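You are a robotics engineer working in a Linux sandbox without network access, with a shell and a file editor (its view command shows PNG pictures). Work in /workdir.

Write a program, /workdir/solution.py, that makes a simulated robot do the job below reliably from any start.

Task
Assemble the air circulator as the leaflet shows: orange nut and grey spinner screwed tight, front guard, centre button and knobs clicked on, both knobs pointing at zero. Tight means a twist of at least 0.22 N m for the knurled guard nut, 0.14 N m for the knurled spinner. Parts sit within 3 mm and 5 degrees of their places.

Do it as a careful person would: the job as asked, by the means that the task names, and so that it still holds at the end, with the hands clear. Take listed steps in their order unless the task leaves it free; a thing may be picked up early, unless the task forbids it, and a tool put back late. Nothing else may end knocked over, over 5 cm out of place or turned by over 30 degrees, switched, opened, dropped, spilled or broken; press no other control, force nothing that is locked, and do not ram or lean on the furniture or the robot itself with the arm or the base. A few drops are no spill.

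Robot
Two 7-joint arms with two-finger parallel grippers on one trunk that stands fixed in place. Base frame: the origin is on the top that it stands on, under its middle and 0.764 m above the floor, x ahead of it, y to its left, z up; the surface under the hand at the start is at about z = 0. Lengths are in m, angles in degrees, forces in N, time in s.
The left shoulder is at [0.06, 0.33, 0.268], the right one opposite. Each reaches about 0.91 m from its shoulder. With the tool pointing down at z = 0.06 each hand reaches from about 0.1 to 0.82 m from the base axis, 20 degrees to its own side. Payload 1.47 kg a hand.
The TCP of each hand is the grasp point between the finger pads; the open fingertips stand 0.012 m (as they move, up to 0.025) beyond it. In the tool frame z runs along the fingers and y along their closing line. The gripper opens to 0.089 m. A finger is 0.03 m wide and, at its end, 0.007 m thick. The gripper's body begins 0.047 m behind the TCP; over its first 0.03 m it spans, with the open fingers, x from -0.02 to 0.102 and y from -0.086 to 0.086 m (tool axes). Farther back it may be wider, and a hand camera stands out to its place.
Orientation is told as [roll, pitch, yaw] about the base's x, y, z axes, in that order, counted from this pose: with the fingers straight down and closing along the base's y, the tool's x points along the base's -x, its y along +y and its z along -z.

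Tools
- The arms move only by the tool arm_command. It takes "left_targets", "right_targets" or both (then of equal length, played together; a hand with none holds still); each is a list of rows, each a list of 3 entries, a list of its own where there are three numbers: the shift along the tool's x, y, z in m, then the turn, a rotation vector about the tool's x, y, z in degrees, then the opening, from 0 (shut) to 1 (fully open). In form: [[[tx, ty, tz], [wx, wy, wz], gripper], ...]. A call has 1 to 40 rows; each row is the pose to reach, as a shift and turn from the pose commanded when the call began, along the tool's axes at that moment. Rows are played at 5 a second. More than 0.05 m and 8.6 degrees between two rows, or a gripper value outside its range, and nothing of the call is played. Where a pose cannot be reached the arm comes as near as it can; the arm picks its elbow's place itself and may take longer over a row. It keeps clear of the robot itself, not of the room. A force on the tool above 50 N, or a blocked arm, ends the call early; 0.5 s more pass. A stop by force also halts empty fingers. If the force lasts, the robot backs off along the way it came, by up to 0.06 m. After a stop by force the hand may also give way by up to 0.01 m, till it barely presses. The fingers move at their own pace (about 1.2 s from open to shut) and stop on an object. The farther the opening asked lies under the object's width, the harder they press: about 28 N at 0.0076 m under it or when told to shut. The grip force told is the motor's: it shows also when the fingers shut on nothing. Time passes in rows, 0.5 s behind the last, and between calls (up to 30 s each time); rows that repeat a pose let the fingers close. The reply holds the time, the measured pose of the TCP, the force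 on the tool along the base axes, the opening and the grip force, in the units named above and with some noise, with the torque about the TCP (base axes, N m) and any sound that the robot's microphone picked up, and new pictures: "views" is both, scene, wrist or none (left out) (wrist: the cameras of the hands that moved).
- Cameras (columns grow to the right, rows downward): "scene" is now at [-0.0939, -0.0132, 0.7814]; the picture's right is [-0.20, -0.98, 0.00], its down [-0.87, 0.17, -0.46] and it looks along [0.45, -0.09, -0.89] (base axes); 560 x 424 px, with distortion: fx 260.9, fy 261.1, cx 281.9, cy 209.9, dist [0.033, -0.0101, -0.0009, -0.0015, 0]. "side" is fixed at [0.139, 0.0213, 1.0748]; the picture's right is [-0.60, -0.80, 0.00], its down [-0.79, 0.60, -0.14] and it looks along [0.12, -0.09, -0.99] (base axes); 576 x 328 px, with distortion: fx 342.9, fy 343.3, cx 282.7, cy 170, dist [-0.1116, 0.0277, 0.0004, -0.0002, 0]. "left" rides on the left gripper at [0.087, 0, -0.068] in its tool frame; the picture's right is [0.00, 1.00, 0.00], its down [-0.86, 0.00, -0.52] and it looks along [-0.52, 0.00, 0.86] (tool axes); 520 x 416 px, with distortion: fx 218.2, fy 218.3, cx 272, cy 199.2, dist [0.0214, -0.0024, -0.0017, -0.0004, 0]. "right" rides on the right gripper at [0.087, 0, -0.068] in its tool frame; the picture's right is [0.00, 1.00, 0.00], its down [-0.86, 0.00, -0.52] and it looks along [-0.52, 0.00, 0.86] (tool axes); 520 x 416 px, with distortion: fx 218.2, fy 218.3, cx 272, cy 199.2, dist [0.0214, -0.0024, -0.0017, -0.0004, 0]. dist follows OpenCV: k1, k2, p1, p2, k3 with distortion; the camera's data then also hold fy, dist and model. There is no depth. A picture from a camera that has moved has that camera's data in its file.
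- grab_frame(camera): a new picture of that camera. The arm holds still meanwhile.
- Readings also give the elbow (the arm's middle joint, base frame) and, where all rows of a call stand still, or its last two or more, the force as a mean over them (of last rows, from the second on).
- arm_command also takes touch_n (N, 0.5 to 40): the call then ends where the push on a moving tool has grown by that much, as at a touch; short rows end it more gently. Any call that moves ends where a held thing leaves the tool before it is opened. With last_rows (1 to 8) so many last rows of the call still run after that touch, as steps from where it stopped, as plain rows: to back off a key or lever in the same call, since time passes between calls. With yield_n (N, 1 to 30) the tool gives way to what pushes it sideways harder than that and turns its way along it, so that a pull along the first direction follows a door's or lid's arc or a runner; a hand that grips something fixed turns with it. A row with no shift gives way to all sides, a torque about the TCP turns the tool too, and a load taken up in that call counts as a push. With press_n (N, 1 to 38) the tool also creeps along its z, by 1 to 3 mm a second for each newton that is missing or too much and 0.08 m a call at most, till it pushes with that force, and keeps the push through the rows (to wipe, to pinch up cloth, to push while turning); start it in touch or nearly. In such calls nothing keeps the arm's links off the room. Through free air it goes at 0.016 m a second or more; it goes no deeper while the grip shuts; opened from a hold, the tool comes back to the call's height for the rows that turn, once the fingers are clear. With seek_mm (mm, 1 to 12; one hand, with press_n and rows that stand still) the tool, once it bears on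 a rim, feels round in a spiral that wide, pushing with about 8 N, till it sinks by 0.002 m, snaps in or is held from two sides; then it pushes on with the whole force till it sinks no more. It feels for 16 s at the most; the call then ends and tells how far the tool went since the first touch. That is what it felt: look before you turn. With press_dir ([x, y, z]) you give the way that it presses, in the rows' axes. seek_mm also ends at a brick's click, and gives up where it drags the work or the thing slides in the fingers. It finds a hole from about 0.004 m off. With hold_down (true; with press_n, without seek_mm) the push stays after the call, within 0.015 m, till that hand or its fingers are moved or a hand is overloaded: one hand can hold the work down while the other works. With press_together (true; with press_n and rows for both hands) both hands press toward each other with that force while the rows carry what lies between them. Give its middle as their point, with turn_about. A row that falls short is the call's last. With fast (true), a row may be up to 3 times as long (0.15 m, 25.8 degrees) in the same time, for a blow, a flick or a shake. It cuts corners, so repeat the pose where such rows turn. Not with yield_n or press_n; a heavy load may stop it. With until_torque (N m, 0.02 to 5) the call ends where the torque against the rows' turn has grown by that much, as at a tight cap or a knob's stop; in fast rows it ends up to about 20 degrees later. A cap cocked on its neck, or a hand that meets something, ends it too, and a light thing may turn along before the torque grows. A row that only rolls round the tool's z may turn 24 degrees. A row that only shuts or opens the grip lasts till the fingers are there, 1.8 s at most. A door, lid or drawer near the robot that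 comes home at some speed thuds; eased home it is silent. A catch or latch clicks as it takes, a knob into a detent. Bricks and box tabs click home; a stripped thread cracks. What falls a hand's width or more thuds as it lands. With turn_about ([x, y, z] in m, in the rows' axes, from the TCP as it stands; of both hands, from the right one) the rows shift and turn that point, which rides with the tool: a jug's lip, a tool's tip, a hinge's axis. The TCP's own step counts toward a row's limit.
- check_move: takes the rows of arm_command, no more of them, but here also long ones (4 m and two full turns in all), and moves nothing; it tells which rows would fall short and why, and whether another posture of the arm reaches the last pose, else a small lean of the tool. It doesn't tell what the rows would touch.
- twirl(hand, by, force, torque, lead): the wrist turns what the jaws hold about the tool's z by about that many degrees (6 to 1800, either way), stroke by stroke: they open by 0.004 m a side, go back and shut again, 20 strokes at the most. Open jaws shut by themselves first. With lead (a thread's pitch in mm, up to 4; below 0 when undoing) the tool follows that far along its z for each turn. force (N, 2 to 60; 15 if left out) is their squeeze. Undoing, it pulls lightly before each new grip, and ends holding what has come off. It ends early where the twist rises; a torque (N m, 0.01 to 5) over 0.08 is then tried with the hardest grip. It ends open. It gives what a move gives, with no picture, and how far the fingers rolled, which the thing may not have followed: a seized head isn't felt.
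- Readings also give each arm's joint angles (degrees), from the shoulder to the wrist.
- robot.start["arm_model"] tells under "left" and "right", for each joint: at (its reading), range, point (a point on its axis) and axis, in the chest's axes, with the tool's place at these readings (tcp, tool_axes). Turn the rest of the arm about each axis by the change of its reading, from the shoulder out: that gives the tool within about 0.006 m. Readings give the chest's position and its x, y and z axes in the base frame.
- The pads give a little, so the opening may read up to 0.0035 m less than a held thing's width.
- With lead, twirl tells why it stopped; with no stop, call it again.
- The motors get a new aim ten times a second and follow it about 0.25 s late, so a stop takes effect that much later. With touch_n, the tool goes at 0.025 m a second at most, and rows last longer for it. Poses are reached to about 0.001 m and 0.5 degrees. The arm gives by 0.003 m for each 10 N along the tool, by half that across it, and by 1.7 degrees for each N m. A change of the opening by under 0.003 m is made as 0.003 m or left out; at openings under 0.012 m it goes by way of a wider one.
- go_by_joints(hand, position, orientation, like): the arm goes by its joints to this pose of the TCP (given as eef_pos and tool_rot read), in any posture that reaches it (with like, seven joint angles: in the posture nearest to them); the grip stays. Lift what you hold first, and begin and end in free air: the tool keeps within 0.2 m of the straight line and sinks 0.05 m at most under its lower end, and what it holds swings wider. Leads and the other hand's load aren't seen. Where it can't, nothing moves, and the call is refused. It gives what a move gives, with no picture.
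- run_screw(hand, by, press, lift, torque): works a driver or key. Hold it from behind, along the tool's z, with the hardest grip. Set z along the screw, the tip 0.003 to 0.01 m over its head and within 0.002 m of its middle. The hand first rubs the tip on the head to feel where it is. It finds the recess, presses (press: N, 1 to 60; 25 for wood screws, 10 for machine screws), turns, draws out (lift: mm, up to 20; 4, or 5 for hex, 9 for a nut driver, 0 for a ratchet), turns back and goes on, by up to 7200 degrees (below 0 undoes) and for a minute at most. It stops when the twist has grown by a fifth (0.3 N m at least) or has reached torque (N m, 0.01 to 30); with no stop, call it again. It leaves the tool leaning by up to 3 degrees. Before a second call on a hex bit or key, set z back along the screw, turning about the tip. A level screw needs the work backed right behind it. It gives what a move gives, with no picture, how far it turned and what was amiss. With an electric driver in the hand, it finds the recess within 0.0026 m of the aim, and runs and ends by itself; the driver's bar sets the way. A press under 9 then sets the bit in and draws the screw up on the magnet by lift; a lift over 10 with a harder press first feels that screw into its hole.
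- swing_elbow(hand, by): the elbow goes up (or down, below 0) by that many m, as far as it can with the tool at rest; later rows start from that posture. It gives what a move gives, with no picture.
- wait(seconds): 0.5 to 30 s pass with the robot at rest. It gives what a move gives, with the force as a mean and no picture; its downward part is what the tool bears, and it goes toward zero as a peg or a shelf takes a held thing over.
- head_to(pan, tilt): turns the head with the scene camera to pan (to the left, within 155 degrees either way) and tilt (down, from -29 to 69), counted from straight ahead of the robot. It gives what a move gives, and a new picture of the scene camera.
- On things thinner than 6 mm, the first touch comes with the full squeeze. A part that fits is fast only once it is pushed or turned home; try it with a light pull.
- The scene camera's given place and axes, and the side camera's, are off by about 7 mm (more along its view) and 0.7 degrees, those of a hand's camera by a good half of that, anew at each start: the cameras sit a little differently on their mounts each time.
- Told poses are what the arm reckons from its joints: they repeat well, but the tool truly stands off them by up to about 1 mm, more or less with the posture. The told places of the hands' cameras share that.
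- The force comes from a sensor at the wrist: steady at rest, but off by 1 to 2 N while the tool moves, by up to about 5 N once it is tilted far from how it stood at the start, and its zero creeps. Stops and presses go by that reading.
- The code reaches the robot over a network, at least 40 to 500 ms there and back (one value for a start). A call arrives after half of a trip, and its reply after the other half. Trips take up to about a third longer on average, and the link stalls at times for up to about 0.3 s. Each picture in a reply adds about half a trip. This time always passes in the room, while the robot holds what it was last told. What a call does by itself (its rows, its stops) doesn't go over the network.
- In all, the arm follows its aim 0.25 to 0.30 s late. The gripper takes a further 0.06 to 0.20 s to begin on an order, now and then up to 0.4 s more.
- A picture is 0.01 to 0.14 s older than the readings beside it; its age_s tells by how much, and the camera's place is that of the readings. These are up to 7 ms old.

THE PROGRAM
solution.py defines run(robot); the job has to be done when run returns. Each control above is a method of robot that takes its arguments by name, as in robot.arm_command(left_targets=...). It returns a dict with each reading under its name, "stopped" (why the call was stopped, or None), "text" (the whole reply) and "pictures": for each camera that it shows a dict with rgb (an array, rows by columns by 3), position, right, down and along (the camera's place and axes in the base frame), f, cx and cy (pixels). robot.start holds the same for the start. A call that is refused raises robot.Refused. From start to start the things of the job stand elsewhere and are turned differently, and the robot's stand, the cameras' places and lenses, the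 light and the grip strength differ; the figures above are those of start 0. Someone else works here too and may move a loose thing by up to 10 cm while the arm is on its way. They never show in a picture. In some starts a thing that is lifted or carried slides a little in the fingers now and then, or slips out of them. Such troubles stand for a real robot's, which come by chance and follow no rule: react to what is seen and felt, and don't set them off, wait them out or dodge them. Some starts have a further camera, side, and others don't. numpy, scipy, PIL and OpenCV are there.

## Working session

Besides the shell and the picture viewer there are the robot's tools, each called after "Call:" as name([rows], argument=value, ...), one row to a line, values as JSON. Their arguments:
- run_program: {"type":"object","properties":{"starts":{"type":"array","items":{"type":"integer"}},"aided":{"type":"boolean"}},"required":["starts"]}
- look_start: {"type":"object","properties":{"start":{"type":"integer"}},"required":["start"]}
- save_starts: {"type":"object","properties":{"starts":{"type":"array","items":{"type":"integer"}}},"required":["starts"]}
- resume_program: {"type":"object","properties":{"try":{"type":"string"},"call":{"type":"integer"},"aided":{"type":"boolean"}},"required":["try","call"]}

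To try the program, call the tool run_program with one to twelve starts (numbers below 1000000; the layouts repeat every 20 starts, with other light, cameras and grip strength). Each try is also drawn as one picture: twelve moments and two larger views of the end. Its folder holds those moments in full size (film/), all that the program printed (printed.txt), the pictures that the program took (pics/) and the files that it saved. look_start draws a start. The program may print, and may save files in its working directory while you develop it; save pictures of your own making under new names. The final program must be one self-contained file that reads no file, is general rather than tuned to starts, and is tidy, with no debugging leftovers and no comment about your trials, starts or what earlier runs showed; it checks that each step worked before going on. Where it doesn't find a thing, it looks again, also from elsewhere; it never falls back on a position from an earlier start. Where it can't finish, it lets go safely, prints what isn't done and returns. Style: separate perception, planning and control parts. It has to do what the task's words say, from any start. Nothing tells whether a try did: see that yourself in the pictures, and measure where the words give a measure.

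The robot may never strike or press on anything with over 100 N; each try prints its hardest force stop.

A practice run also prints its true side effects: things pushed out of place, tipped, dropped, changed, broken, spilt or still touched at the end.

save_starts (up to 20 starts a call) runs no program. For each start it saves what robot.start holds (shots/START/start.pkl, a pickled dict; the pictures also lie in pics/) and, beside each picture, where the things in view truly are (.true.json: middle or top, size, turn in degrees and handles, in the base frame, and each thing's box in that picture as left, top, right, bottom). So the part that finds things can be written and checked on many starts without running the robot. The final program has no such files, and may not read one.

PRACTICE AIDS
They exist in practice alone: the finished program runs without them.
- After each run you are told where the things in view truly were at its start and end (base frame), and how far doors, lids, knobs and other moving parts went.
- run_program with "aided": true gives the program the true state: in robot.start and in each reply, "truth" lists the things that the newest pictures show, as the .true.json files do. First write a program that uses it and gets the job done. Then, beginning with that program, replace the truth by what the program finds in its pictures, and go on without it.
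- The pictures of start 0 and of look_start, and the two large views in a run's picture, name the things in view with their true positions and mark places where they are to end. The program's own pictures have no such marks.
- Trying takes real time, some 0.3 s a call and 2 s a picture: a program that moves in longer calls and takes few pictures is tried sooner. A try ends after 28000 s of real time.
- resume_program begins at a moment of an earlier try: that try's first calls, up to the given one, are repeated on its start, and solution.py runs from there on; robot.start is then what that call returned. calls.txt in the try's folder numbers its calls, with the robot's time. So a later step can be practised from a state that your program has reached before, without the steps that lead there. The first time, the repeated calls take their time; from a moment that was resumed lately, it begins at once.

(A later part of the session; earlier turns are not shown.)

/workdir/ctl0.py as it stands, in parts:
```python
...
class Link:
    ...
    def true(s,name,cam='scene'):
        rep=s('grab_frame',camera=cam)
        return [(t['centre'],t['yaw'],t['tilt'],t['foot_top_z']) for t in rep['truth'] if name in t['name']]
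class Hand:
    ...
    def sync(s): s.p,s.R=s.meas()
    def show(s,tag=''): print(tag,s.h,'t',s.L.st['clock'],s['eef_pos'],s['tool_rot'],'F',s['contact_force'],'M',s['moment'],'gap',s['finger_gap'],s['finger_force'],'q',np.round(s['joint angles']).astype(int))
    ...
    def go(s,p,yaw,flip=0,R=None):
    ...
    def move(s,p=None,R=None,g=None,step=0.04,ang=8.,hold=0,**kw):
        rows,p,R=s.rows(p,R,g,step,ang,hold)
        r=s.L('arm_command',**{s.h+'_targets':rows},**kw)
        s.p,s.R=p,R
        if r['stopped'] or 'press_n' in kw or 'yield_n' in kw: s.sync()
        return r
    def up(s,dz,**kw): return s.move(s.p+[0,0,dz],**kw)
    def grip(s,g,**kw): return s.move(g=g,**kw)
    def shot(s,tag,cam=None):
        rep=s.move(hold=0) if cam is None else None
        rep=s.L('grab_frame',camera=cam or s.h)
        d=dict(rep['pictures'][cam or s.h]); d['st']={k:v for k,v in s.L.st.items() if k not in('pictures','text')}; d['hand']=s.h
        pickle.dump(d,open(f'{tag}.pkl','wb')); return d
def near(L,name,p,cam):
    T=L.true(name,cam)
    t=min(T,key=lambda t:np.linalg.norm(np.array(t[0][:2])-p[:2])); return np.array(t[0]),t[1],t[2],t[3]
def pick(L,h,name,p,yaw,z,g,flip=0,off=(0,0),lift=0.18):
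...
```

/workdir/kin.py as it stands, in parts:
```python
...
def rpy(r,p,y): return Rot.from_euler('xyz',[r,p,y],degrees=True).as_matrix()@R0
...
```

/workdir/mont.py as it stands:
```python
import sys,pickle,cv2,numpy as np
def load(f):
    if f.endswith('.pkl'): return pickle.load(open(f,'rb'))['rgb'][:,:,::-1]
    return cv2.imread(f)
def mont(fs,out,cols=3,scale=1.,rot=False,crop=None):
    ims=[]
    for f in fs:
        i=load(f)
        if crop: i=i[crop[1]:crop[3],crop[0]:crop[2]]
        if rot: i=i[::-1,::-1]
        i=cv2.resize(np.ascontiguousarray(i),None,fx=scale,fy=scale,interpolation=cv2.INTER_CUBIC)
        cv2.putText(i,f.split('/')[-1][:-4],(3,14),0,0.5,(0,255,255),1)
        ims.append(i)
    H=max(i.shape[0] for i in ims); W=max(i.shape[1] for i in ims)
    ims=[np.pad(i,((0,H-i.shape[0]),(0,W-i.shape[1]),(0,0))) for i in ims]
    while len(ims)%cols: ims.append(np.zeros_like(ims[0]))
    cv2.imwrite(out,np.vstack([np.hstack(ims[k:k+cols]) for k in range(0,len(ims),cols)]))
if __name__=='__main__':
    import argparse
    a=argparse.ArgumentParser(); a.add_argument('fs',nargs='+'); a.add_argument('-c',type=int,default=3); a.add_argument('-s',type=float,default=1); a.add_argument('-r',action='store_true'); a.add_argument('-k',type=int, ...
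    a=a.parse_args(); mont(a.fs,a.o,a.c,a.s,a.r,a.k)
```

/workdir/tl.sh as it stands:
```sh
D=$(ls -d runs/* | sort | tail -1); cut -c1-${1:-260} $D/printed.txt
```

View /workdir/v/m.png

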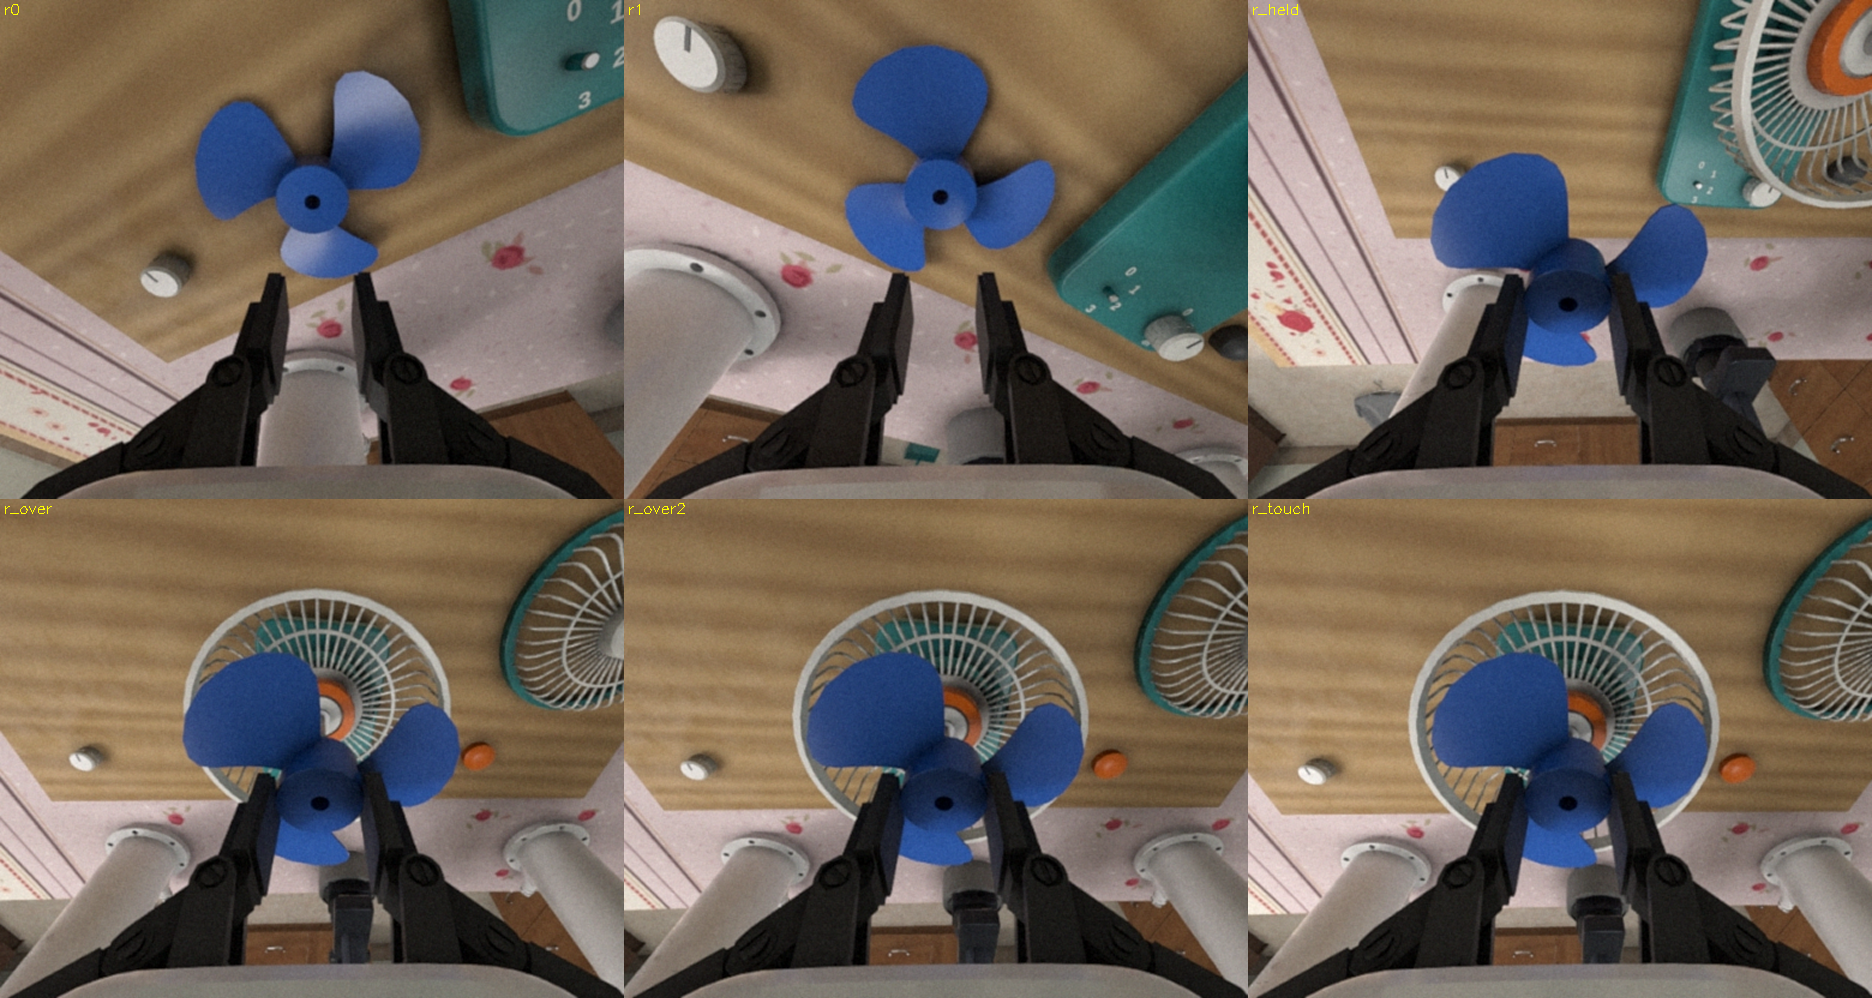

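```bash
cd /workdir; cat > solution.py <<'EOF'
import sys,os
sys.path.insert(0,'/workdir')
from ctl0 import *
def run(robot):
    L=Link(robot); l=Hand(L,'left'); r=Hand(L,'right')
    S=np.array([0.3605,0.0415])
    l.move(hold=5,press_n=10,seek_mm=4); l.show('seek'); l.shot('r_seek'); print(near(L,'rotor',S,'left'))
    l.move(hold=5,press_n=10); l.show('press'); l.shot('r_press'); print(near(L,'rotor',S,'left'))
    l.move(R=rpy(0,0,180+20),ang=3,until_torque=0.1); l.show('turn'); print(near(L,'rotor',S,'left'))
    l.grip(0.06); l.up(0.05); l.shot('r_done'); print(near(L,'rotor',S,'left'))
    l.up(0.1); l.go([0.35,0.5,0.40],-150)
    pick(L,r,'spinner',[0.259,-0.083],-140,0.039,0.055,0,lift=0.18); r.shot('s_held')
    r.move([*S,r.p[2]]); r.shot('s_over')
    r.move([*S,0.2],hold=1); print(near(L,'spinner',S,'right'))
    r.up(-0.05,touch_n=3,step=0.003); r.show('touch'); r.shot('s_touch'); print(near(L,'spinner',S,'right'))
EOF
```

```text
(no output)
```

Call:
resume_program(try="014_start5", call=167, aided=true)

```text
start 5: the program ran to its end; ended at 364 s after 40 calls; force stops 0; side effects: sf rear is still touched; picture: runs/015_start5/film.png
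truly, at the start (base frame, m): fan motor stand middle [0.322, 0.042, 0.082], turned -90.0 degrees; rear fan guard middle [0.412, 0.316, 0.032], turned -90.0 degrees; fan rotor middle [0.256, 0.204, 0.022], turned -90.0 degrees; knurled guard nut middle [0.354, -0.084, 0.015], turned -90.0 degrees; knurled spinner middle [0.259, -0.083, 0.019], turned -90.0 degrees; front fan guard middle [0.408, -0.229, 0.038], turned -90.0 degrees; centre button middle [0.254, -0.158, 0.017], turned -90.0 degrees; fan control knob middle [0.257, 0.332, 0.018], turned -90.0 degrees; fan control knob middle [0.253, -0.248, 0.018], turned -90.0 degrees; air circulator kit board middle [0.345, 0.041, 0.005], turned -90.0 degrees; air circulator leaflet middle [0.637, 0.103, 0.133], turned -91.0 degrees; rubber mallet middle [0.36, -0.45, 0.029], turned 6.0 degrees; tape measure middle [0.62, -0.175, 0.033], turned -60.0 degrees; spray bottle trigger middle [0.667, -0.516, 0.225], turned to -0.0 degrees (shut 0.0, open 20.0); right tool box catch middle [0.338, -0.627, 0.132], turned to 0.0 degrees (shut 0.0, open 100.0); sponge middle [0.68, -0.38, 0.016]
truly, at the end (base frame, m): fan motor stand middle [0.379, 0.12, 0.082], turned -87.0 degrees; rear fan guard middle [0.417, 0.123, 0.122], turned -82.0 degrees; fan rotor middle [0.417, 0.118, 0.131], turned -62.0 degrees; knurled guard nut middle [0.418, 0.122, 0.108], turned 50.0 degrees; knurled spinner middle [0.257, -0.084, 0.019], turned -83.0 degrees; front fan guard middle [0.409, -0.226, 0.038], turned -90.0 degrees; centre button middle [0.255, -0.155, 0.017], turned -90.0 degrees; fan control knob middle [0.258, 0.335, 0.018], turned -90.0 degrees; fan control knob middle [0.312, 0.086, 0.047], turned -90.0 degrees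; air circulator kit board middle [0.346, 0.045, 0.005], turned -90.0 degrees; air circulator leaflet middle [0.637, 0.103, 0.133], turned -91.0 degrees; tape measure middle [0.62, -0.175, 0.033], turned -60.0 degrees; white side panel middle [0.452, 0.757, 0.107], turned -77.0 degrees; blue cloth middle [0.5, 0.495, 0.012], its own corners [[0.455, 0.544, 0.003], [0.451, 0.534, 0.009], [0.435, 0.524, 0.009], [0.453, 0.542, 0.021]], 29% lying open
truly, parts that move: spray bottle trigger turns from 0 (shut) to 20 (open) degrees: -0 at the start, -0 to -0 on the way, -0 at the end; right tool box catch turns from 0 (shut) to 100 (open) degrees: 0 at the start, 0 to 0 on the way, 0 at the end; left tool box catch turns from 0 (shut) to 100 (open) degrees: 0 at the start, 0 to 0 on the way, 0 at the end; tool box lid turns from 0 (shut) to 105 (open) degrees: -0 at the start, -0 to -0 on the way, -0 at the end
   ! arm_command ['the left tool went since the first touch: [-0.0057, -0.0078, -0.0005]']
seek left t 329.8 [0.3538, 0.0337, 0.1613] [0.3, 0.5, -179.4] F [0.8, -0.3, 8.0] M [0.03, 0.1, -0.01] gap 0.04 27.7 q [ 33  -6  12 135   1  50  45]
(array([0.353, 0.03 , 0.131]), -90.0, 1, [0.117, 0.145])
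press left t 332.6 [0.3538, 0.0337, 0.1613] [0.3, 0.5, -179.3] F [0.5, 0.1, 10.0] M [0.04, 0.13, -0.01] gap 0.04 27.7 q [ 33  -6  12 135   1  50  45]
(array([0.353, 0.03 , 0.131]), -90.0, 1, [0.117, 0.145])
turn left t 336.0 [0.3538, 0.0334, 0.1613] [-0.1, 0.2, -160.4] F [3.4, -1.3, 6.6] M [0.09, 0.01, -0.03] gap 0.04 27.8 q [ 32  -5  13 134   1  51  64]
(array([0.354, 0.03 , 0.131]), -71.0, 0, [0.118, 0.144])
(array([0.354, 0.03 , 0.131]), -71.0, 0, [0.118, 0.144])
(array([ 0.26 , -0.08 ,  0.019]), -90.0, 0, [0.009, 0.029])
down right t 352.6 [0.2637, -0.0763, 0.0451] [0.0, 1.6, -139.9] F [0.5, 1.0, 11.0] M [0.37, -0.56, 0.02] gap 0.0549 0.2 q [ 48  -6   4 160   0  24  11]
grip right t 354.0 [0.2634, -0.076, 0.0463] [0.0, 1.3, -140.0] F [0.9, 0.1, 13.7] M [0.2, -0.28, 0.01] gap 0.0277 28.4 q [ 48  -6   4 160   0  25  11]
   ! arm_command ['stopped in row 3 (right hand): the held thing left the tool; cp is now the measured one']
up right t 355.1 [0.2595, -0.0799, 0.1102] [0.2, 0.2, -139.9] F [-0.3, -0.2, -0.3] M [0.03, -0.05, 0.01] gap 0.0 20.6 q [ 48 -18   4 157   1  41  10]
(array([ 0.257, -0.084,  0.019]), -83.0, 0, [0.009, 0.029])
(array([ 0.257, -0.084,  0.019]), -83.0, 0, [0.009, 0.029])
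   ! arm_command ["stopped in row 13 (right hand): the force on the tool changed by as much as was asked; cp now lies on the row's line, as far along as the tool got"]
touch right t 363.0 [0.3609, 0.0421, 0.1686] [0.3, 0.1, -139.9] F [-0.5, -0.5, 0.8] M [0.05, -0.05, 0.02] gap 0.0 20.9 q [ 46   5   6 121  -1  54  12]
(array([ 0.257, -0.084,  0.019]), -83.0, 0, [0.009, 0.029])
```

```bash
cd /workdir; sh tl.sh
```

```text
   ! arm_command ['the left tool went since the first touch: [-0.0057, -0.0078, -0.0005]']
seek left t 329.8 [0.3538, 0.0337, 0.1613] [0.3, 0.5, -179.4] F [0.8, -0.3, 8.0] M [0.03, 0.1, -0.01] gap 0.04 27.7 q [ 33  -6  12 135   1  50  45]
(array([0.353, 0.03 , 0.131]), -90.0, 1, [0.117, 0.145])
press left t 332.6 [0.3538, 0.0337, 0.1613] [0.3, 0.5, -179.3] F [0.5, 0.1, 10.0] M [0.04, 0.13, -0.01] gap 0.04 27.7 q [ 33  -6  12 135   1  50  45]
(array([0.353, 0.03 , 0.131]), -90.0, 1, [0.117, 0.145])
turn left t 336.0 [0.3538, 0.0334, 0.1613] [-0.1, 0.2, -160.4] F [3.4, -1.3, 6.6] M [0.09, 0.01, -0.03] gap 0.04 27.8 q [ 32  -5  13 134   1  51  64]
(array([0.354, 0.03 , 0.131]), -71.0, 0, [0.118, 0.144])
(array([0.354, 0.03 , 0.131]), -71.0, 0, [0.118, 0.144])
(array([ 0.26 , -0.08 ,  0.019]), -90.0, 0, [0.009, 0.029])
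down right t 352.6 [0.2637, -0.0763, 0.0451] [0.0, 1.6, -139.9] F [0.5, 1.0, 11.0] M [0.37, -0.56, 0.02] gap 0.0549 0.2 q [ 48  -6   4 160   0  24  11]
grip right t 354.0 [0.2634, -0.076, 0.0463] [0.0, 1.3, -140.0] F [0.9, 0.1, 13.7] M [0.2, -0.28, 0.01] gap 0.0277 28.4 q [ 48  -6   4 160   0  25  11]
   ! arm_command ['stopped in row 3 (right hand): the held thing left the tool; cp is now the measured one']
up right t 355.1 [0.2595, -0.0799, 0.1102] [0.2, 0.2, -139.9] F [-0.3, -0.2, -0.3] M [0.03, -0.05, 0.01] gap 0.0 20.6 q [ 48 -18   4 157   1  41  10]
(array([ 0.257, -0.084,  0.019]), -83.0, 0, [0.009, 0.029])
(array([ 0.257, -0.084,  0.019]), -83.0, 0, [0.009, 0.029])
   ! arm_command ["stopped in row 13 (right hand): the force on the tool changed by as much as was asked; cp now lies on the row's line, as far along as the tool got"]
touch right t 363.0 [0.3609, 0.0421, 0.1686] [0.3, 0.1, -139.9] F [-0.5, -0.5, 0.8] M [0.05, -0.05, 0.02] gap 0.0 20.9 q [ 46   5   6 121  -1  54  12]
(array([ 0.257, -0.084,  0.019]), -83.0, 0, [0.009, 0.029])
```

```bash
cd /workdir; cat > solution.py <<'EOF'
import sys,os
sys.path.insert(0,'/workdir')
from ctl0 import *
def run(robot):
    L=Link(robot); l=Hand(L,'left'); r=Hand(L,'right')
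    S=np.array([0.3605,0.0415])
    for i in range(5):
        l.move([*S,0.155],touch_n=3,step=0.003); l.show('touch'); print(near(L,'rotor',S,'left'))
        if l.p[2]<0.163: break
    l.move(hold=5,press_n=6); l.show('press'); l.shot('r_press'); print(near(L,'rotor',S,'left'))
    l.grip(0.06); l.up(0.05); l.shot('r_done'); print(near(L,'rotor',S,'left'),L.true('stand','left'))
    l.up(0.1); l.go([0.35,0.5,0.40],-150)
    pick(L,r,'spinner',[0.259,-0.083],140,0.039,0.055,0,lift=0.18); r.shot('s_held')
    if r['finger_gap']<0.02: return
    r.move([*S,r.p[2]]); r.shot('s_over')
    r.move([*S,0.2],hold=1); print(near(L,'spinner',S,'right'))
    r.up(-0.05,touch_n=3,step=0.003); r.show('touch'); r.shot('s_touch'); print(near(L,'spinner',S,'right'))
    r.move(hold=5,press_n=6); r.show('press');  print(near(L,'spinner',S,'right'))
EOF
```

```text
(no output)
```

Call:
resume_program(try="014_start5", call=167, aided=true)

```text
start 5: the program ran to its end; ended at 351 s after 47 calls; force stops 0; side effects: sf spinner is still touched; sf spinner does not stay where it was left; picture: runs/016_start5/film.png
truly, at the start (base frame, m): fan motor stand middle [0.322, 0.042, 0.082], turned -90.0 degrees; rear fan guard middle [0.412, 0.316, 0.032], turned -90.0 degrees; fan rotor middle [0.256, 0.204, 0.022], turned -90.0 degrees; knurled guard nut middle [0.354, -0.084, 0.015], turned -90.0 degrees; knurled spinner middle [0.259, -0.083, 0.019], turned -90.0 degrees; front fan guard middle [0.408, -0.229, 0.038], turned -90.0 degrees; centre button middle [0.254, -0.158, 0.017], turned -90.0 degrees; fan control knob middle [0.257, 0.332, 0.018], turned -90.0 degrees; fan control knob middle [0.253, -0.248, 0.018], turned -90.0 degrees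; air circulator kit board middle [0.345, 0.041, 0.005], turned -90.0 degrees; air circulator leaflet middle [0.637, 0.103, 0.133], turned -91.0 degrees; rubber mallet middle [0.36, -0.45, 0.029], turned 6.0 degrees; tape measure middle [0.62, -0.175, 0.033], turned -60.0 degrees; spray bottle trigger middle [0.667, -0.516, 0.225], turned to -0.0 degrees (shut 0.0, open 20.0); right tool box catch middle [0.338, -0.627, 0.132], turned to 0.0 degrees (shut 0.0, open 100.0); sponge middle [0.68, -0.38, 0.016]
truly, at the end (base frame, m): fan motor stand middle [0.322, 0.045, 0.082], turned -95.0 degrees; rear fan guard middle [0.36, 0.042, 0.122], turned -90.0 degrees; fan rotor middle [0.358, 0.038, 0.131], turned -92.0 degrees; knurled guard nut middle [0.36, 0.042, 0.108], turned 42.0 degrees; knurled spinner middle [0.361, 0.042, 0.163], turned -91.0 degrees; front fan guard middle [0.408, -0.229, 0.038], turned -90.0 degrees; centre button middle [0.254, -0.158, 0.017], turned -90.0 degrees; fan control knob middle [0.257, 0.332, 0.018], turned -90.0 degrees; fan control knob middle [0.251, 0.02, 0.047], turned -97.0 degrees; air circulator kit board middle [0.345, 0.042, 0.005], turned -90.0 degrees; air circulator leaflet middle [0.637, 0.103, 0.133], turned -91.0 degrees; tape measure middle [0.62, -0.175, 0.033], turned -60.0 degrees; white side panel middle [0.452, 0.757, 0.107], turned -77.0 degrees; blue cloth middle [0.5, 0.495, 0.012], its own corners [[0.455, 0.544, 0.003], [0.451, 0.534, 0.009], [0.435, 0.524, 0.009], [0.453, 0.542, 0.021]], 29% lying open
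truly, parts that move: spray bottle trigger turns from 0 (shut) to 20 (open) degrees: -0 at the start, -0 to -0 on the way, -0 at the end; right tool box catch turns from 0 (shut) to 100 (open) degrees: 0 at the start, 0 to 0 on the way, 0 at the end; left tool box catch turns from 0 (shut) to 100 (open) degrees: 0 at the start, 0 to 0 on the way, 0 at the end; tool box lid turns from 0 (shut) to 105 (open) degrees: -0 at the start, -0 to -0 on the way, -0 at the end
g as the tool got"]
touch left t 315.2 [0.3601, 0.0416, 0.1806] [0.1, -0.1, -179.9] F [-0.1, -0.3, -0.5] M [0.02, 0.07, 0.0] gap 0.04 28.3 q [ 33  -7  10 133   2  54  43]
(array([0.358, 0.038, 0.15 ]), -90.0, 2, [0.135, 0.166])
   ! arm_command ["stopped in row 3 (left hand): the force on the tool changed by as much as was asked; cp now lies on the row's line, as far along as the tool got"]
touch left t 316.4 [0.3601, 0.0417, 0.1794] [0.1, -0.1, -179.9] F [-0.2, 0.3, -0.4] M [-0.03, 0.08, -0.01] gap 0.04 28.3 q [ 33  -7  10 133   2  54  43]
(array([0.358, 0.038, 0.149]), -90.0, 2, [0.133, 0.164])
   ! arm_command ["stopped in row 2 (left hand): the force on the tool changed by as much as was asked; cp now lies on the row's line, as far along as the tool got"]
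touch left t 317.6 [0.36, 0.0417, 0.1785] [0.1, -0.1, -179.9] F [0.1, 0.2, -0.5] M [-0.01, 0.09, -0.01] gap 0.04 27.8 q [ 33  -7  10 133   2  54  43]
(array([0.358, 0.038, 0.148]), -90.0, 2, [0.133, 0.164])
press left t 319.5 [0.3598, 0.0419, 0.1685] [0.1, -0.2, -179.9] F [-2.7, 0.9, 1.1] M [-0.01, 0.15, 0.0] gap 0.04 27.7 q [ 33  -6  10 134   2  52  43]
(array([0.358, 0.038, 0.138]), -90.0, 2, [0.122, 0.154])
(array([0.358, 0.038, 0.131]), -92.0, 0, [0.118, 0.144]) [([0.322, 0.045, 0.082], -95.0, 0, [0.009, 0.155])]
(array([ 0.259, -0.083,  0.019]), -90.0, 0, [0.009, 0.029])
down right t 336.9 [0.2588, -0.0825, 0.0392] [0.1, 0.0, 139.8] F [0.2, 0.1, 0.1] M [0.01, 0.02, 0.01] gap 0.0549 0.2 q [ 46  -5   6 160   1  25  91]
grip right t 338.3 [0.2592, -0.0826, 0.0391] [0.1, 0.0, 139.8] F [0.3, 0.2, 0.1] M [0.0, 0.02, 0.01] gap 0.0297 27.9 q [ 46  -5   6 160   1  25  91]
up right t 339.9 [0.2585, -0.083, 0.2186] [0.1, 0.0, 139.9] F [0.0, 0.2, -0.4] M [-0.03, 0.0, 0.0] gap 0.0297 27.9 q [ 47 -30   4 146   2  64  90]
(array([ 0.26 , -0.083,  0.199]), -91.0, 0, [0.189, 0.209])
(array([0.362, 0.042, 0.18 ]), -91.0, 0, [0.17, 0.19])
   ! arm_command ["stopped in row 8 (right hand): the force on the tool changed by as much as was asked; cp now lies on the row's line, as far along as the tool got"]
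touch right t 348.2 [0.3608, 0.0418, 0.1834] [0.2, 0.0, 139.8] F [-0.5, -0.4, -0.5] M [0.0, -0.02, 0.02] gap 0.0297 27.9 q [ 45   4   6 119  -1  56  92]
(array([0.362, 0.042, 0.164]), -91.0, 0, [0.154, 0.174])
press right t 351.1 [0.3607, 0.0422, 0.1835] [0.2, 0.0, 139.8] F [-2.4, -2.3, 4.7] M [-0.07, 0.05, 0.01] gap 0.0297 27.7 q [ 45   4   6 119  -1  56  92]
(array([0.361, 0.042, 0.163]), -91.0, 0, [0.153, 0.174])
```

```bash
cd /workdir; sh tl.sh | head -12; R=runs/016_start5; python3 mont.py $R/r_press.pkl $R/r_done.pkl $R/s_held.pkl $R/s_over.pkl $R/s_touch.pkl -c 3 -s 1.2; tail -3 $R/calls.txt
```

```text
   ! arm_command ["stopped in row 3 (left hand): the force on the tool changed by as much as was asked; cp now lies on the row's line, as far along as the tool got"]
touch left t 312.1 [0.36, 0.0411, 0.1963] [0.1, -0.1, -179.9] F [0.8, -0.2, -0.2] M [0.02, 0.11, 0.0] gap 0.04 27.9 q [ 33  -8  10 131   2  57  42]
(array([0.358, 0.038, 0.166]), -90.0, 2, [0.15, 0.181])
   ! arm_command ["stopped in row 6 (left hand): the force on the tool changed by as much as was asked; cp now lies on the row's line, as far along as the tool got"]
touch left t 313.9 [0.3601, 0.0414, 0.1852] [0.1, -0.1, -179.9] F [0.1, -0.3, -0.4] M [0.06, 0.08, 0.0] gap 0.04 27.8 q [ 33  -7  10 132   2  55  43]
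(array([0.358, 0.038, 0.155]), -90.0, 2, [0.139, 0.17])
   ! arm_command ["stopped in row 3 (left hand): the force on the tool changed by as much as was asked; cp now lies on the row's line, as far along as the tool got"]
touch left t 315.2 [0.3601, 0.0416, 0.1806] [0.1, -0.1, -179.9] F [-0.1, -0.3, -0.5] M [0.02, 0.07, 0.0] gap 0.04 28.3 q [ 33  -7  10 133   2  54  43]
(array([0.358, 0.038, 0.15 ]), -90.0, 2, [0.135, 0.166])
   ! arm_command ["stopped in row 3 (left hand): the force on the tool changed by as much as was asked; cp now lies on the row's line, as far along as the tool got"]
touch left t 316.4 [0.3601, 0.0417, 0.1794] [0.1, -0.1, -179.9] F [-0.2, 0.3, -0.4] M [-0.03, 0.08, -0.01] gap 0.04 28.3 q [ 33  -7  10 133   2  54  43]
(array([0.358, 0.038, 0.149]), -90.0, 2, [0.133, 0.164])
212 349.2 s grab_frame
213 351.1 s arm_command
214 351.1 s grab_frame
```

View /workdir/v/m.png

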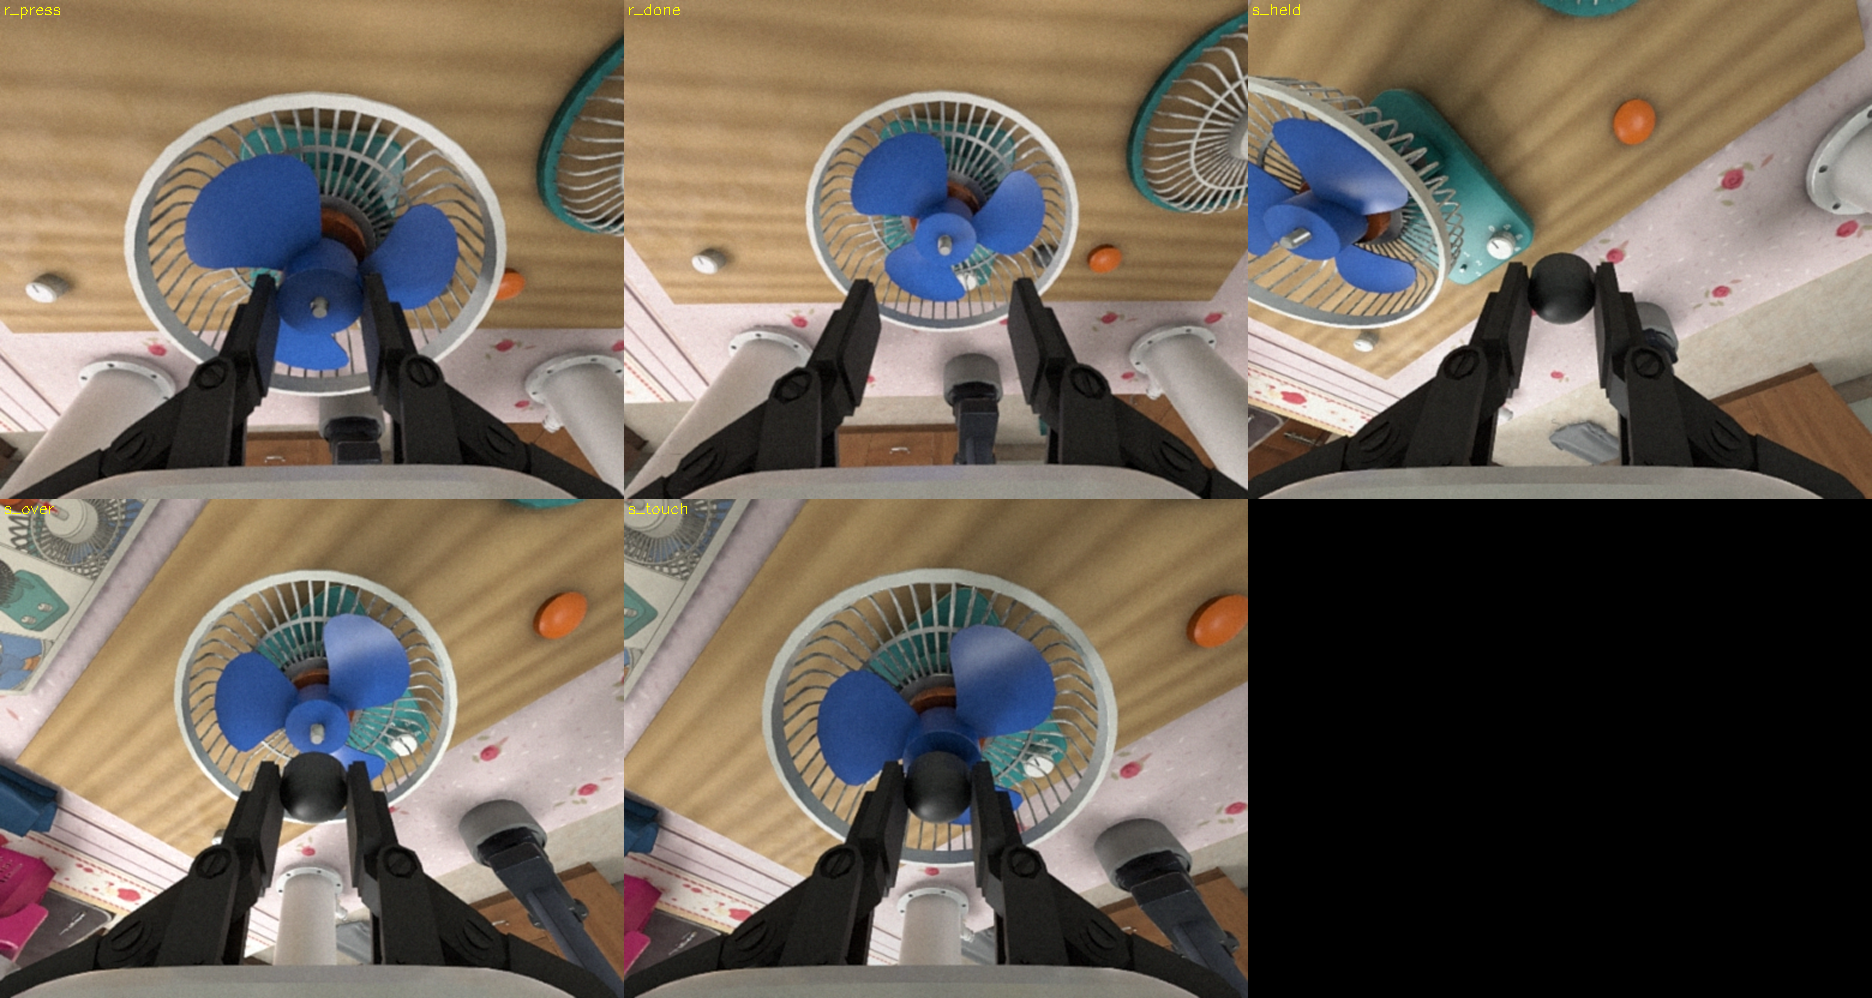

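```bash
cd /workdir; cat > solution.py <<'EOF'
import sys,os
sys.path.insert(0,'/workdir')
from ctl0 import *
def run(robot):
    L=Link(robot); l=Hand(L,'left'); r=Hand(L,'right')
    S=np.array([0.3605,0.0415])
    r.move(hold=8,press_n=8,yield_n=1); r.show('yield');  print(near(L,'spinner',S,'right'),L.true('stand','right'))
    r.move(hold=8,press_n=8,yield_n=1); r.show('yield');  print(near(L,'spinner',S,'right'),L.true('stand','right'))
    for i in range(2):
        rep=L('twirl',hand='right',by=360,force=25,lead=1.25,torque=0.2); r.sync(); r.show('twirl'); print(L.true('spinner','right'),L.true('stand','right'),L.true('rotor','right')); r.g=r['finger_gap']/0.089; r.shot(f's{i}')
        if rep['stopped'] or abs(rep['fingers rolled'])<350: break
EOF
```

```text
(no output)
```

Call:
resume_program(try="016_start5", call=214, aided=true)

```text
start 5: the program ran to its end; ended at 418 s after 18 calls; force stops 0; side effects: none; picture: runs/017_start5/film.png
truly, at the start (base frame, m): fan motor stand middle [0.322, 0.042, 0.082], turned -90.0 degrees; rear fan guard middle [0.412, 0.316, 0.032], turned -90.0 degrees; fan rotor middle [0.256, 0.204, 0.022], turned -90.0 degrees; knurled guard nut middle [0.354, -0.084, 0.015], turned -90.0 degrees; knurled spinner middle [0.259, -0.083, 0.019], turned -90.0 degrees; front fan guard middle [0.408, -0.229, 0.038], turned -90.0 degrees; centre button middle [0.254, -0.158, 0.017], turned -90.0 degrees; fan control knob middle [0.257, 0.332, 0.018], turned -90.0 degrees; fan control knob middle [0.253, -0.248, 0.018], turned -90.0 degrees; air circulator kit board middle [0.345, 0.041, 0.005], turned -90.0 degrees; air circulator leaflet middle [0.637, 0.103, 0.133], turned -91.0 degrees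; rubber mallet middle [0.36, -0.45, 0.029], turned 6.0 degrees; tape measure middle [0.62, -0.175, 0.033], turned -60.0 degrees; spray bottle trigger middle [0.667, -0.516, 0.225], turned to -0.0 degrees (shut 0.0, open 20.0); right tool box catch middle [0.338, -0.627, 0.132], turned to 0.0 degrees (shut 0.0, open 100.0); sponge middle [0.68, -0.38, 0.016]
truly, at the end (base frame, m): fan motor stand middle [0.322, 0.045, 0.082], turned -95.0 degrees; rear fan guard middle [0.36, 0.042, 0.122], turned -90.0 degrees; fan rotor middle [0.358, 0.038, 0.131], turned -92.0 degrees; knurled guard nut middle [0.36, 0.042, 0.108], turned 42.0 degrees; knurled spinner middle [0.36, 0.042, 0.157], turned -91.0 degrees; front fan guard middle [0.408, -0.229, 0.038], turned -90.0 degrees; centre button middle [0.254, -0.158, 0.017], turned -90.0 degrees; fan control knob middle [0.257, 0.332, 0.018], turned -90.0 degrees; fan control knob middle [0.251, 0.02, 0.047], turned -97.0 degrees; air circulator kit board middle [0.345, 0.042, 0.005], turned -90.0 degrees; air circulator leaflet middle [0.637, 0.103, 0.133], turned -91.0 degrees; tape measure middle [0.62, -0.175, 0.033], turned -60.0 degrees; white side panel middle [0.452, 0.757, 0.107], turned -77.0 degrees; blue cloth middle [0.5, 0.495, 0.012], its own corners [[0.455, 0.544, 0.003], [0.451, 0.534, 0.009], [0.435, 0.524, 0.009], [0.453, 0.542, 0.021]], 29% lying open
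truly, parts that move: spray bottle trigger turns from 0 (shut) to 20 (open) degrees: -0 at the start, -0 to -0 on the way, -0 at the end; right tool box catch turns from 0 (shut) to 100 (open) degrees: 0 at the start, 0 to 0 on the way, 0 at the end; left tool box catch turns from 0 (shut) to 100 (open) degrees: 0 at the start, 0 to 0 on the way, 0 at the end; tool box lid turns from 0 (shut) to 105 (open) degrees: -0 at the start, -0 to -0 on the way, -0 at the end
yield right t 353.6 [0.3597, 0.0413, 0.1792] [0.0, 0.0, 139.9] F [-1.0, -0.5, 7.6] M [-0.14, 0.09, 0.02] gap 0.0297 27.7 q [ 45   4   6 120  -1  56  92]
(array([0.361, 0.042, 0.159]), -91.0, 0, [0.149, 0.169]) [([0.322, 0.045, 0.082], -95.0, 0, [0.009, 0.155])]
yield right t 356.2 [0.3597, 0.0413, 0.1792] [-0.1, 0.0, 139.9] F [-1.2, -0.5, 7.5] M [-0.15, 0.05, 0.03] gap 0.0297 27.7 q [ 45   4   6 120  -1  56  92]
(array([0.361, 0.042, 0.159]), -91.0, 0, [0.149, 0.169]) [([0.322, 0.045, 0.082], -95.0, 0, [0.009, 0.155])]
   ! twirl ['fingers rolled: 360.0', 'strokes: 3']
twirl right t 385.4 [0.3601, 0.0408, 0.178] [0.0, -0.3, 140.1] F [-0.5, -0.3, -0.7] M [0.03, -0.07, 0.01] gap 0.0448 0.1 q [ 39   5  13 120  -1  55  92]
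[([0.361, 0.042, 0.158], -91.0, 0, [0.148, 0.168])] [([0.322, 0.045, 0.082], -95.0, 0, [0.009, 0.155])] [([0.358, 0.038, 0.131], -92.0, 0, [0.118, 0.144])]
   ! twirl ['fingers rolled: 360.0', 'strokes: 3']
twirl right t 416.3 [0.36, 0.0407, 0.1769] [-0.5, 0.1, 140.0] F [-0.2, -0.1, -0.6] M [0.01, -0.04, 0.01] gap 0.0448 0.1 q [ 35   4  17 121  -2  54  92]
[([0.36, 0.042, 0.157], -91.0, 0, [0.147, 0.167])] [([0.322, 0.045, 0.082], -95.0, 0, [0.009, 0.155])] [([0.358, 0.038, 0.131], -92.0, 0, [0.118, 0.144])]
```

```bash
cd /workdir; ls runs; tail -3 runs/017_start5/calls.txt; cat solution.py
```

```text
002_start12
003_start12
004_start12
005_start12
006_start12
007_start12
008_start12
009_start12
010_start12
011_start5
012_start5
013_start5
014_start5
015_start5
016_start5
017_start5
230 416.6 s grab_frame
231 417.4 s arm_command
232 417.5 s grab_frame
import sys,os
sys.path.insert(0,'/workdir')
from ctl0 import *
def run(robot):
    L=Link(robot); l=Hand(L,'left'); r=Hand(L,'right')
    S=np.array([0.3605,0.0415])
    r.move(hold=8,press_n=8,yield_n=1); r.show('yield');  print(near(L,'spinner',S,'right'),L.true('stand','right'))
    r.move(hold=8,press_n=8,yield_n=1); r.show('yield');  print(near(L,'spinner',S,'right'),L.true('stand','right'))
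    for i in range(2):
        rep=L('twirl',hand='right',by=360,force=25,lead=1.25,torque=0.2); r.sync(); r.show('twirl'); print(L.true('spinner','right'),L.true('stand','right'),L.true('rotor','right')); r.g=r['finger_gap']/0.089; r.shot(f's{i}')
        if rep['stopped'] or abs(rep['fingers rolled'])<350: break
```

```bash
cd /workdir; cat > solution.py <<'EOF'
import sys,os
sys.path.insert(0,'/workdir')
from ctl0 import *
def run(robot):
    L=Link(robot); l=Hand(L,'left'); r=Hand(L,'right')
    S=np.array([0.3605,0.0415])
    for i in range(8):
        rep=L('twirl',hand='right',by=360,force=25,lead=1.0,torque=0.2); r.sync(); r.show('twirl'); print(L.true('spinner','right'),L.true('stand','right'),L.true('rotor','right')); r.g=r['finger_gap']/0.089
        if rep['stopped'] or abs(rep['fingers rolled'])<350: break
    r.shot('s_tight')
    # feel the twist by hand
    r.grip(0); r.show('grip')
    for k in range(4):
        r.move(R=r.R@Rot.from_rotvec([0,0,2],degrees=True).as_matrix(),hold=3); r.show('twist'); print(L.true('spinner','right'),L.true('stand','right'))
        if abs(r['moment'][2])>0.2: break
    r.grip(0.05); r.up(0.06); r.shot('s_done')
EOF
```

```text
(no output)
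```

Call:
resume_program(try="017_start5", call=232, aided=true)

```text
start 5: the program ran to its end; ended at 493 s after 18 calls; force stops 0; side effects: none; picture: runs/018_start5/film.png
truly, at the start (base frame, m): fan motor stand middle [0.322, 0.042, 0.082], turned -90.0 degrees; rear fan guard middle [0.412, 0.316, 0.032], turned -90.0 degrees; fan rotor middle [0.256, 0.204, 0.022], turned -90.0 degrees; knurled guard nut middle [0.354, -0.084, 0.015], turned -90.0 degrees; knurled spinner middle [0.259, -0.083, 0.019], turned -90.0 degrees; front fan guard middle [0.408, -0.229, 0.038], turned -90.0 degrees; centre button middle [0.254, -0.158, 0.017], turned -90.0 degrees; fan control knob middle [0.257, 0.332, 0.018], turned -90.0 degrees; fan control knob middle [0.253, -0.248, 0.018], turned -90.0 degrees; air circulator kit board middle [0.345, 0.041, 0.005], turned -90.0 degrees; air circulator leaflet middle [0.637, 0.103, 0.133], turned -91.0 degrees; rubber mallet middle [0.36, -0.45, 0.029], turned 6.0 degrees; tape measure middle [0.62, -0.175, 0.033], turned -60.0 degrees; spray bottle trigger middle [0.667, -0.516, 0.225], turned to -0.0 degrees (shut 0.0, open 20.0); right tool box catch middle [0.338, -0.627, 0.132], turned to 0.0 degrees (shut 0.0, open 100.0); sponge middle [0.68, -0.38, 0.016]
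truly, at the end (base frame, m): fan motor stand middle [0.322, 0.045, 0.082], turned -95.0 degrees; rear fan guard middle [0.36, 0.042, 0.122], turned -90.0 degrees; fan rotor middle [0.358, 0.038, 0.131], turned -92.0 degrees; knurled guard nut middle [0.361, 0.041, 0.108], turned 42.0 degrees; knurled spinner middle [0.361, 0.041, 0.154], turned -90.0 degrees; front fan guard middle [0.408, -0.229, 0.038], turned -90.0 degrees; centre button middle [0.254, -0.158, 0.017], turned -90.0 degrees; fan control knob middle [0.257, 0.332, 0.018], turned -90.0 degrees; fan control knob middle [0.251, 0.02, 0.047], turned -98.0 degrees; air circulator kit board middle [0.345, 0.042, 0.005], turned -90.0 degrees; air circulator leaflet middle [0.637, 0.103, 0.133], turned -91.0 degrees; tape measure middle [0.62, -0.175, 0.033], turned -60.0 degrees; white side panel middle [0.452, 0.757, 0.107], turned -77.0 degrees; blue cloth middle [0.5, 0.495, 0.012], its own corners [[0.455, 0.544, 0.003], [0.451, 0.534, 0.009], [0.435, 0.524, 0.009], [0.453, 0.542, 0.021]], 29% lying open
truly, parts that move: spray bottle trigger turns from 0 (shut) to 20 (open) degrees: -0 at the start, -0 to -0 on the way, -0 at the end; right tool box catch turns from 0 (shut) to 100 (open) degrees: 0 at the start, 0 to 0 on the way, 0 at the end
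   ! twirl ['fingers rolled: 360.0', 'strokes: 3']
twirl right t 447.2 [0.36, 0.0406, 0.1762] [-1.0, 0.4, 140.0] F [-0.5, -0.1, -0.4] M [0.01, -0.09, 0.01] gap 0.0448 0.0 q [ 32   4  19 122  -2  54  93]
[([0.36, 0.042, 0.156], -91.0, 0, [0.146, 0.166])] [([0.322, 0.045, 0.082], -95.0, 0, [0.009, 0.155])] [([0.358, 0.038, 0.131], -92.0, 0, [0.118, 0.144])]
   ! twirl ['fingers rolled: 313.0', 'strokes: 4', 'stopped: the twist at the wrist rose to the torque asked for']
twirl right t 485.5 [0.3603, 0.0409, 0.175] [0.1, 1.0, -155.9] F [-0.6, -0.1, -0.9] M [0.03, -0.11, 0.0] gap 0.0448 0.0 q [ 29   4  23 121  -3  54  29]
[([0.361, 0.041, 0.154], -88.0, 0, [0.144, 0.164])] [([0.322, 0.045, 0.082], -95.0, 0, [0.009, 0.155])] [([0.358, 0.038, 0.131], -92.0, 0, [0.118, 0.144])]
grip right t 488.2 [0.3603, 0.0409, 0.1751] [0.1, 1.0, -155.9] F [-0.6, -0.3, -0.6] M [0.05, -0.09, 0.0] gap 0.0297 27.5 q [ 29   4  23 121  -3  54  29]
twist right t 489.6 [0.3603, 0.0409, 0.1751] [0.1, 1.0, -157.5] F [-0.4, -0.2, -0.9] M [-0.01, -0.09, 0.22] gap 0.0297 28.1 q [ 29   4  23 121  -3  54  31]
[([0.361, 0.041, 0.154], -90.0, 0, [0.144, 0.164])] [([0.322, 0.045, 0.082], -95.0, 0, [0.009, 0.155])]
```

```bash
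cd /workdir; sh tl.sh
```

```text
   ! twirl ['fingers rolled: 360.0', 'strokes: 3']
twirl right t 447.2 [0.36, 0.0406, 0.1762] [-1.0, 0.4, 140.0] F [-0.5, -0.1, -0.4] M [0.01, -0.09, 0.01] gap 0.0448 0.0 q [ 32   4  19 122  -2  54  93]
[([0.36, 0.042, 0.156], -91.0, 0, [0.146, 0.166])] [([0.322, 0.045, 0.082], -95.0, 0, [0.009, 0.155])] [([0.358, 0.038, 0.131], -92.0, 0, [0.118, 0.144])]
   ! twirl ['fingers rolled: 313.0', 'strokes: 4', 'stopped: the twist at the wrist rose to the torque asked for']
twirl right t 485.5 [0.3603, 0.0409, 0.175] [0.1, 1.0, -155.9] F [-0.6, -0.1, -0.9] M [0.03, -0.11, 0.0] gap 0.0448 0.0 q [ 29   4  23 121  -3  54  29]
[([0.361, 0.041, 0.154], -88.0, 0, [0.144, 0.164])] [([0.322, 0.045, 0.082], -95.0, 0, [0.009, 0.155])] [([0.358, 0.038, 0.131], -92.0, 0, [0.118, 0.144])]
grip right t 488.2 [0.3603, 0.0409, 0.1751] [0.1, 1.0, -155.9] F [-0.6, -0.3, -0.6] M [0.05, -0.09, 0.0] gap 0.0297 27.5 q [ 29   4  23 121  -3  54  29]
twist right t 489.6 [0.3603, 0.0409, 0.1751] [0.1, 1.0, -157.5] F [-0.4, -0.2, -0.9] M [-0.01, -0.09, 0.22] gap 0.0297 28.1 q [ 29   4  23 121  -3  54  31]
[([0.361, 0.041, 0.154], -90.0, 0, [0.144, 0.164])] [([0.322, 0.045, 0.082], -95.0, 0, [0.009, 0.155])]
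```

```bash
cd /workdir; grep -n "" runs/018_start5/calls.txt | tail -20; cat > solution.py <<'EOF'
import sys,os
sys.path.insert(0,'/workdir')
from ctl0 import *
def run(robot):
    L=Link(robot); l=Hand(L,'left'); r=Hand(L,'right')
    def tw(a,**kw):
        r.move(R=r.R@Rot.from_rotvec([0,0,a],degrees=True).as_matrix(),hold=4,**kw); r.show('twist'); print('     ',L.true('spinner','right'),L.true('stand','right'))
    r.grip(0); r.show('grip')
    tw(8); tw(8)
    r.move(hold=8,press_n=20); r.show('press')
    tw(8,press_n=20); tw(8,press_n=20)
    r.move(hold=8,press_n=1); r.show('press')
    rep=L('twirl',hand='right',by=720,force=25,lead=1.0,torque=0.07); r.sync(); r.show('twirl'); r.g=r['finger_gap']/0.089
    r.grip(0); r.show('grip')
    for k in range(4): tw(3)
    r.move(hold=8,press_n=25); r.show('press')
    for k in range(16): tw(4,press_n=25)
EOF
```

```text
231:231 417.4 s arm_command
232:232 417.5 s grab_frame
233:233 447.2 s twirl
234:234 447.2 s grab_frame
235:235 447.4 s grab_frame
236:236 447.5 s grab_frame
237:237 485.5 s twirl
238:238 485.6 s grab_frame
239:239 485.7 s grab_frame
240:240 485.8 s grab_frame
241:241 486.6 s arm_command
242:242 486.7 s grab_frame
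243:243 488.2 s arm_command
244:244 489.6 s arm_command
245:245 489.6 s grab_frame
246:246 489.8 s grab_frame
247:247 491.0 s arm_command
248:248 492.0 s arm_command
249:249 492.8 s arm_command
250:250 492.9 s grab_frame
```

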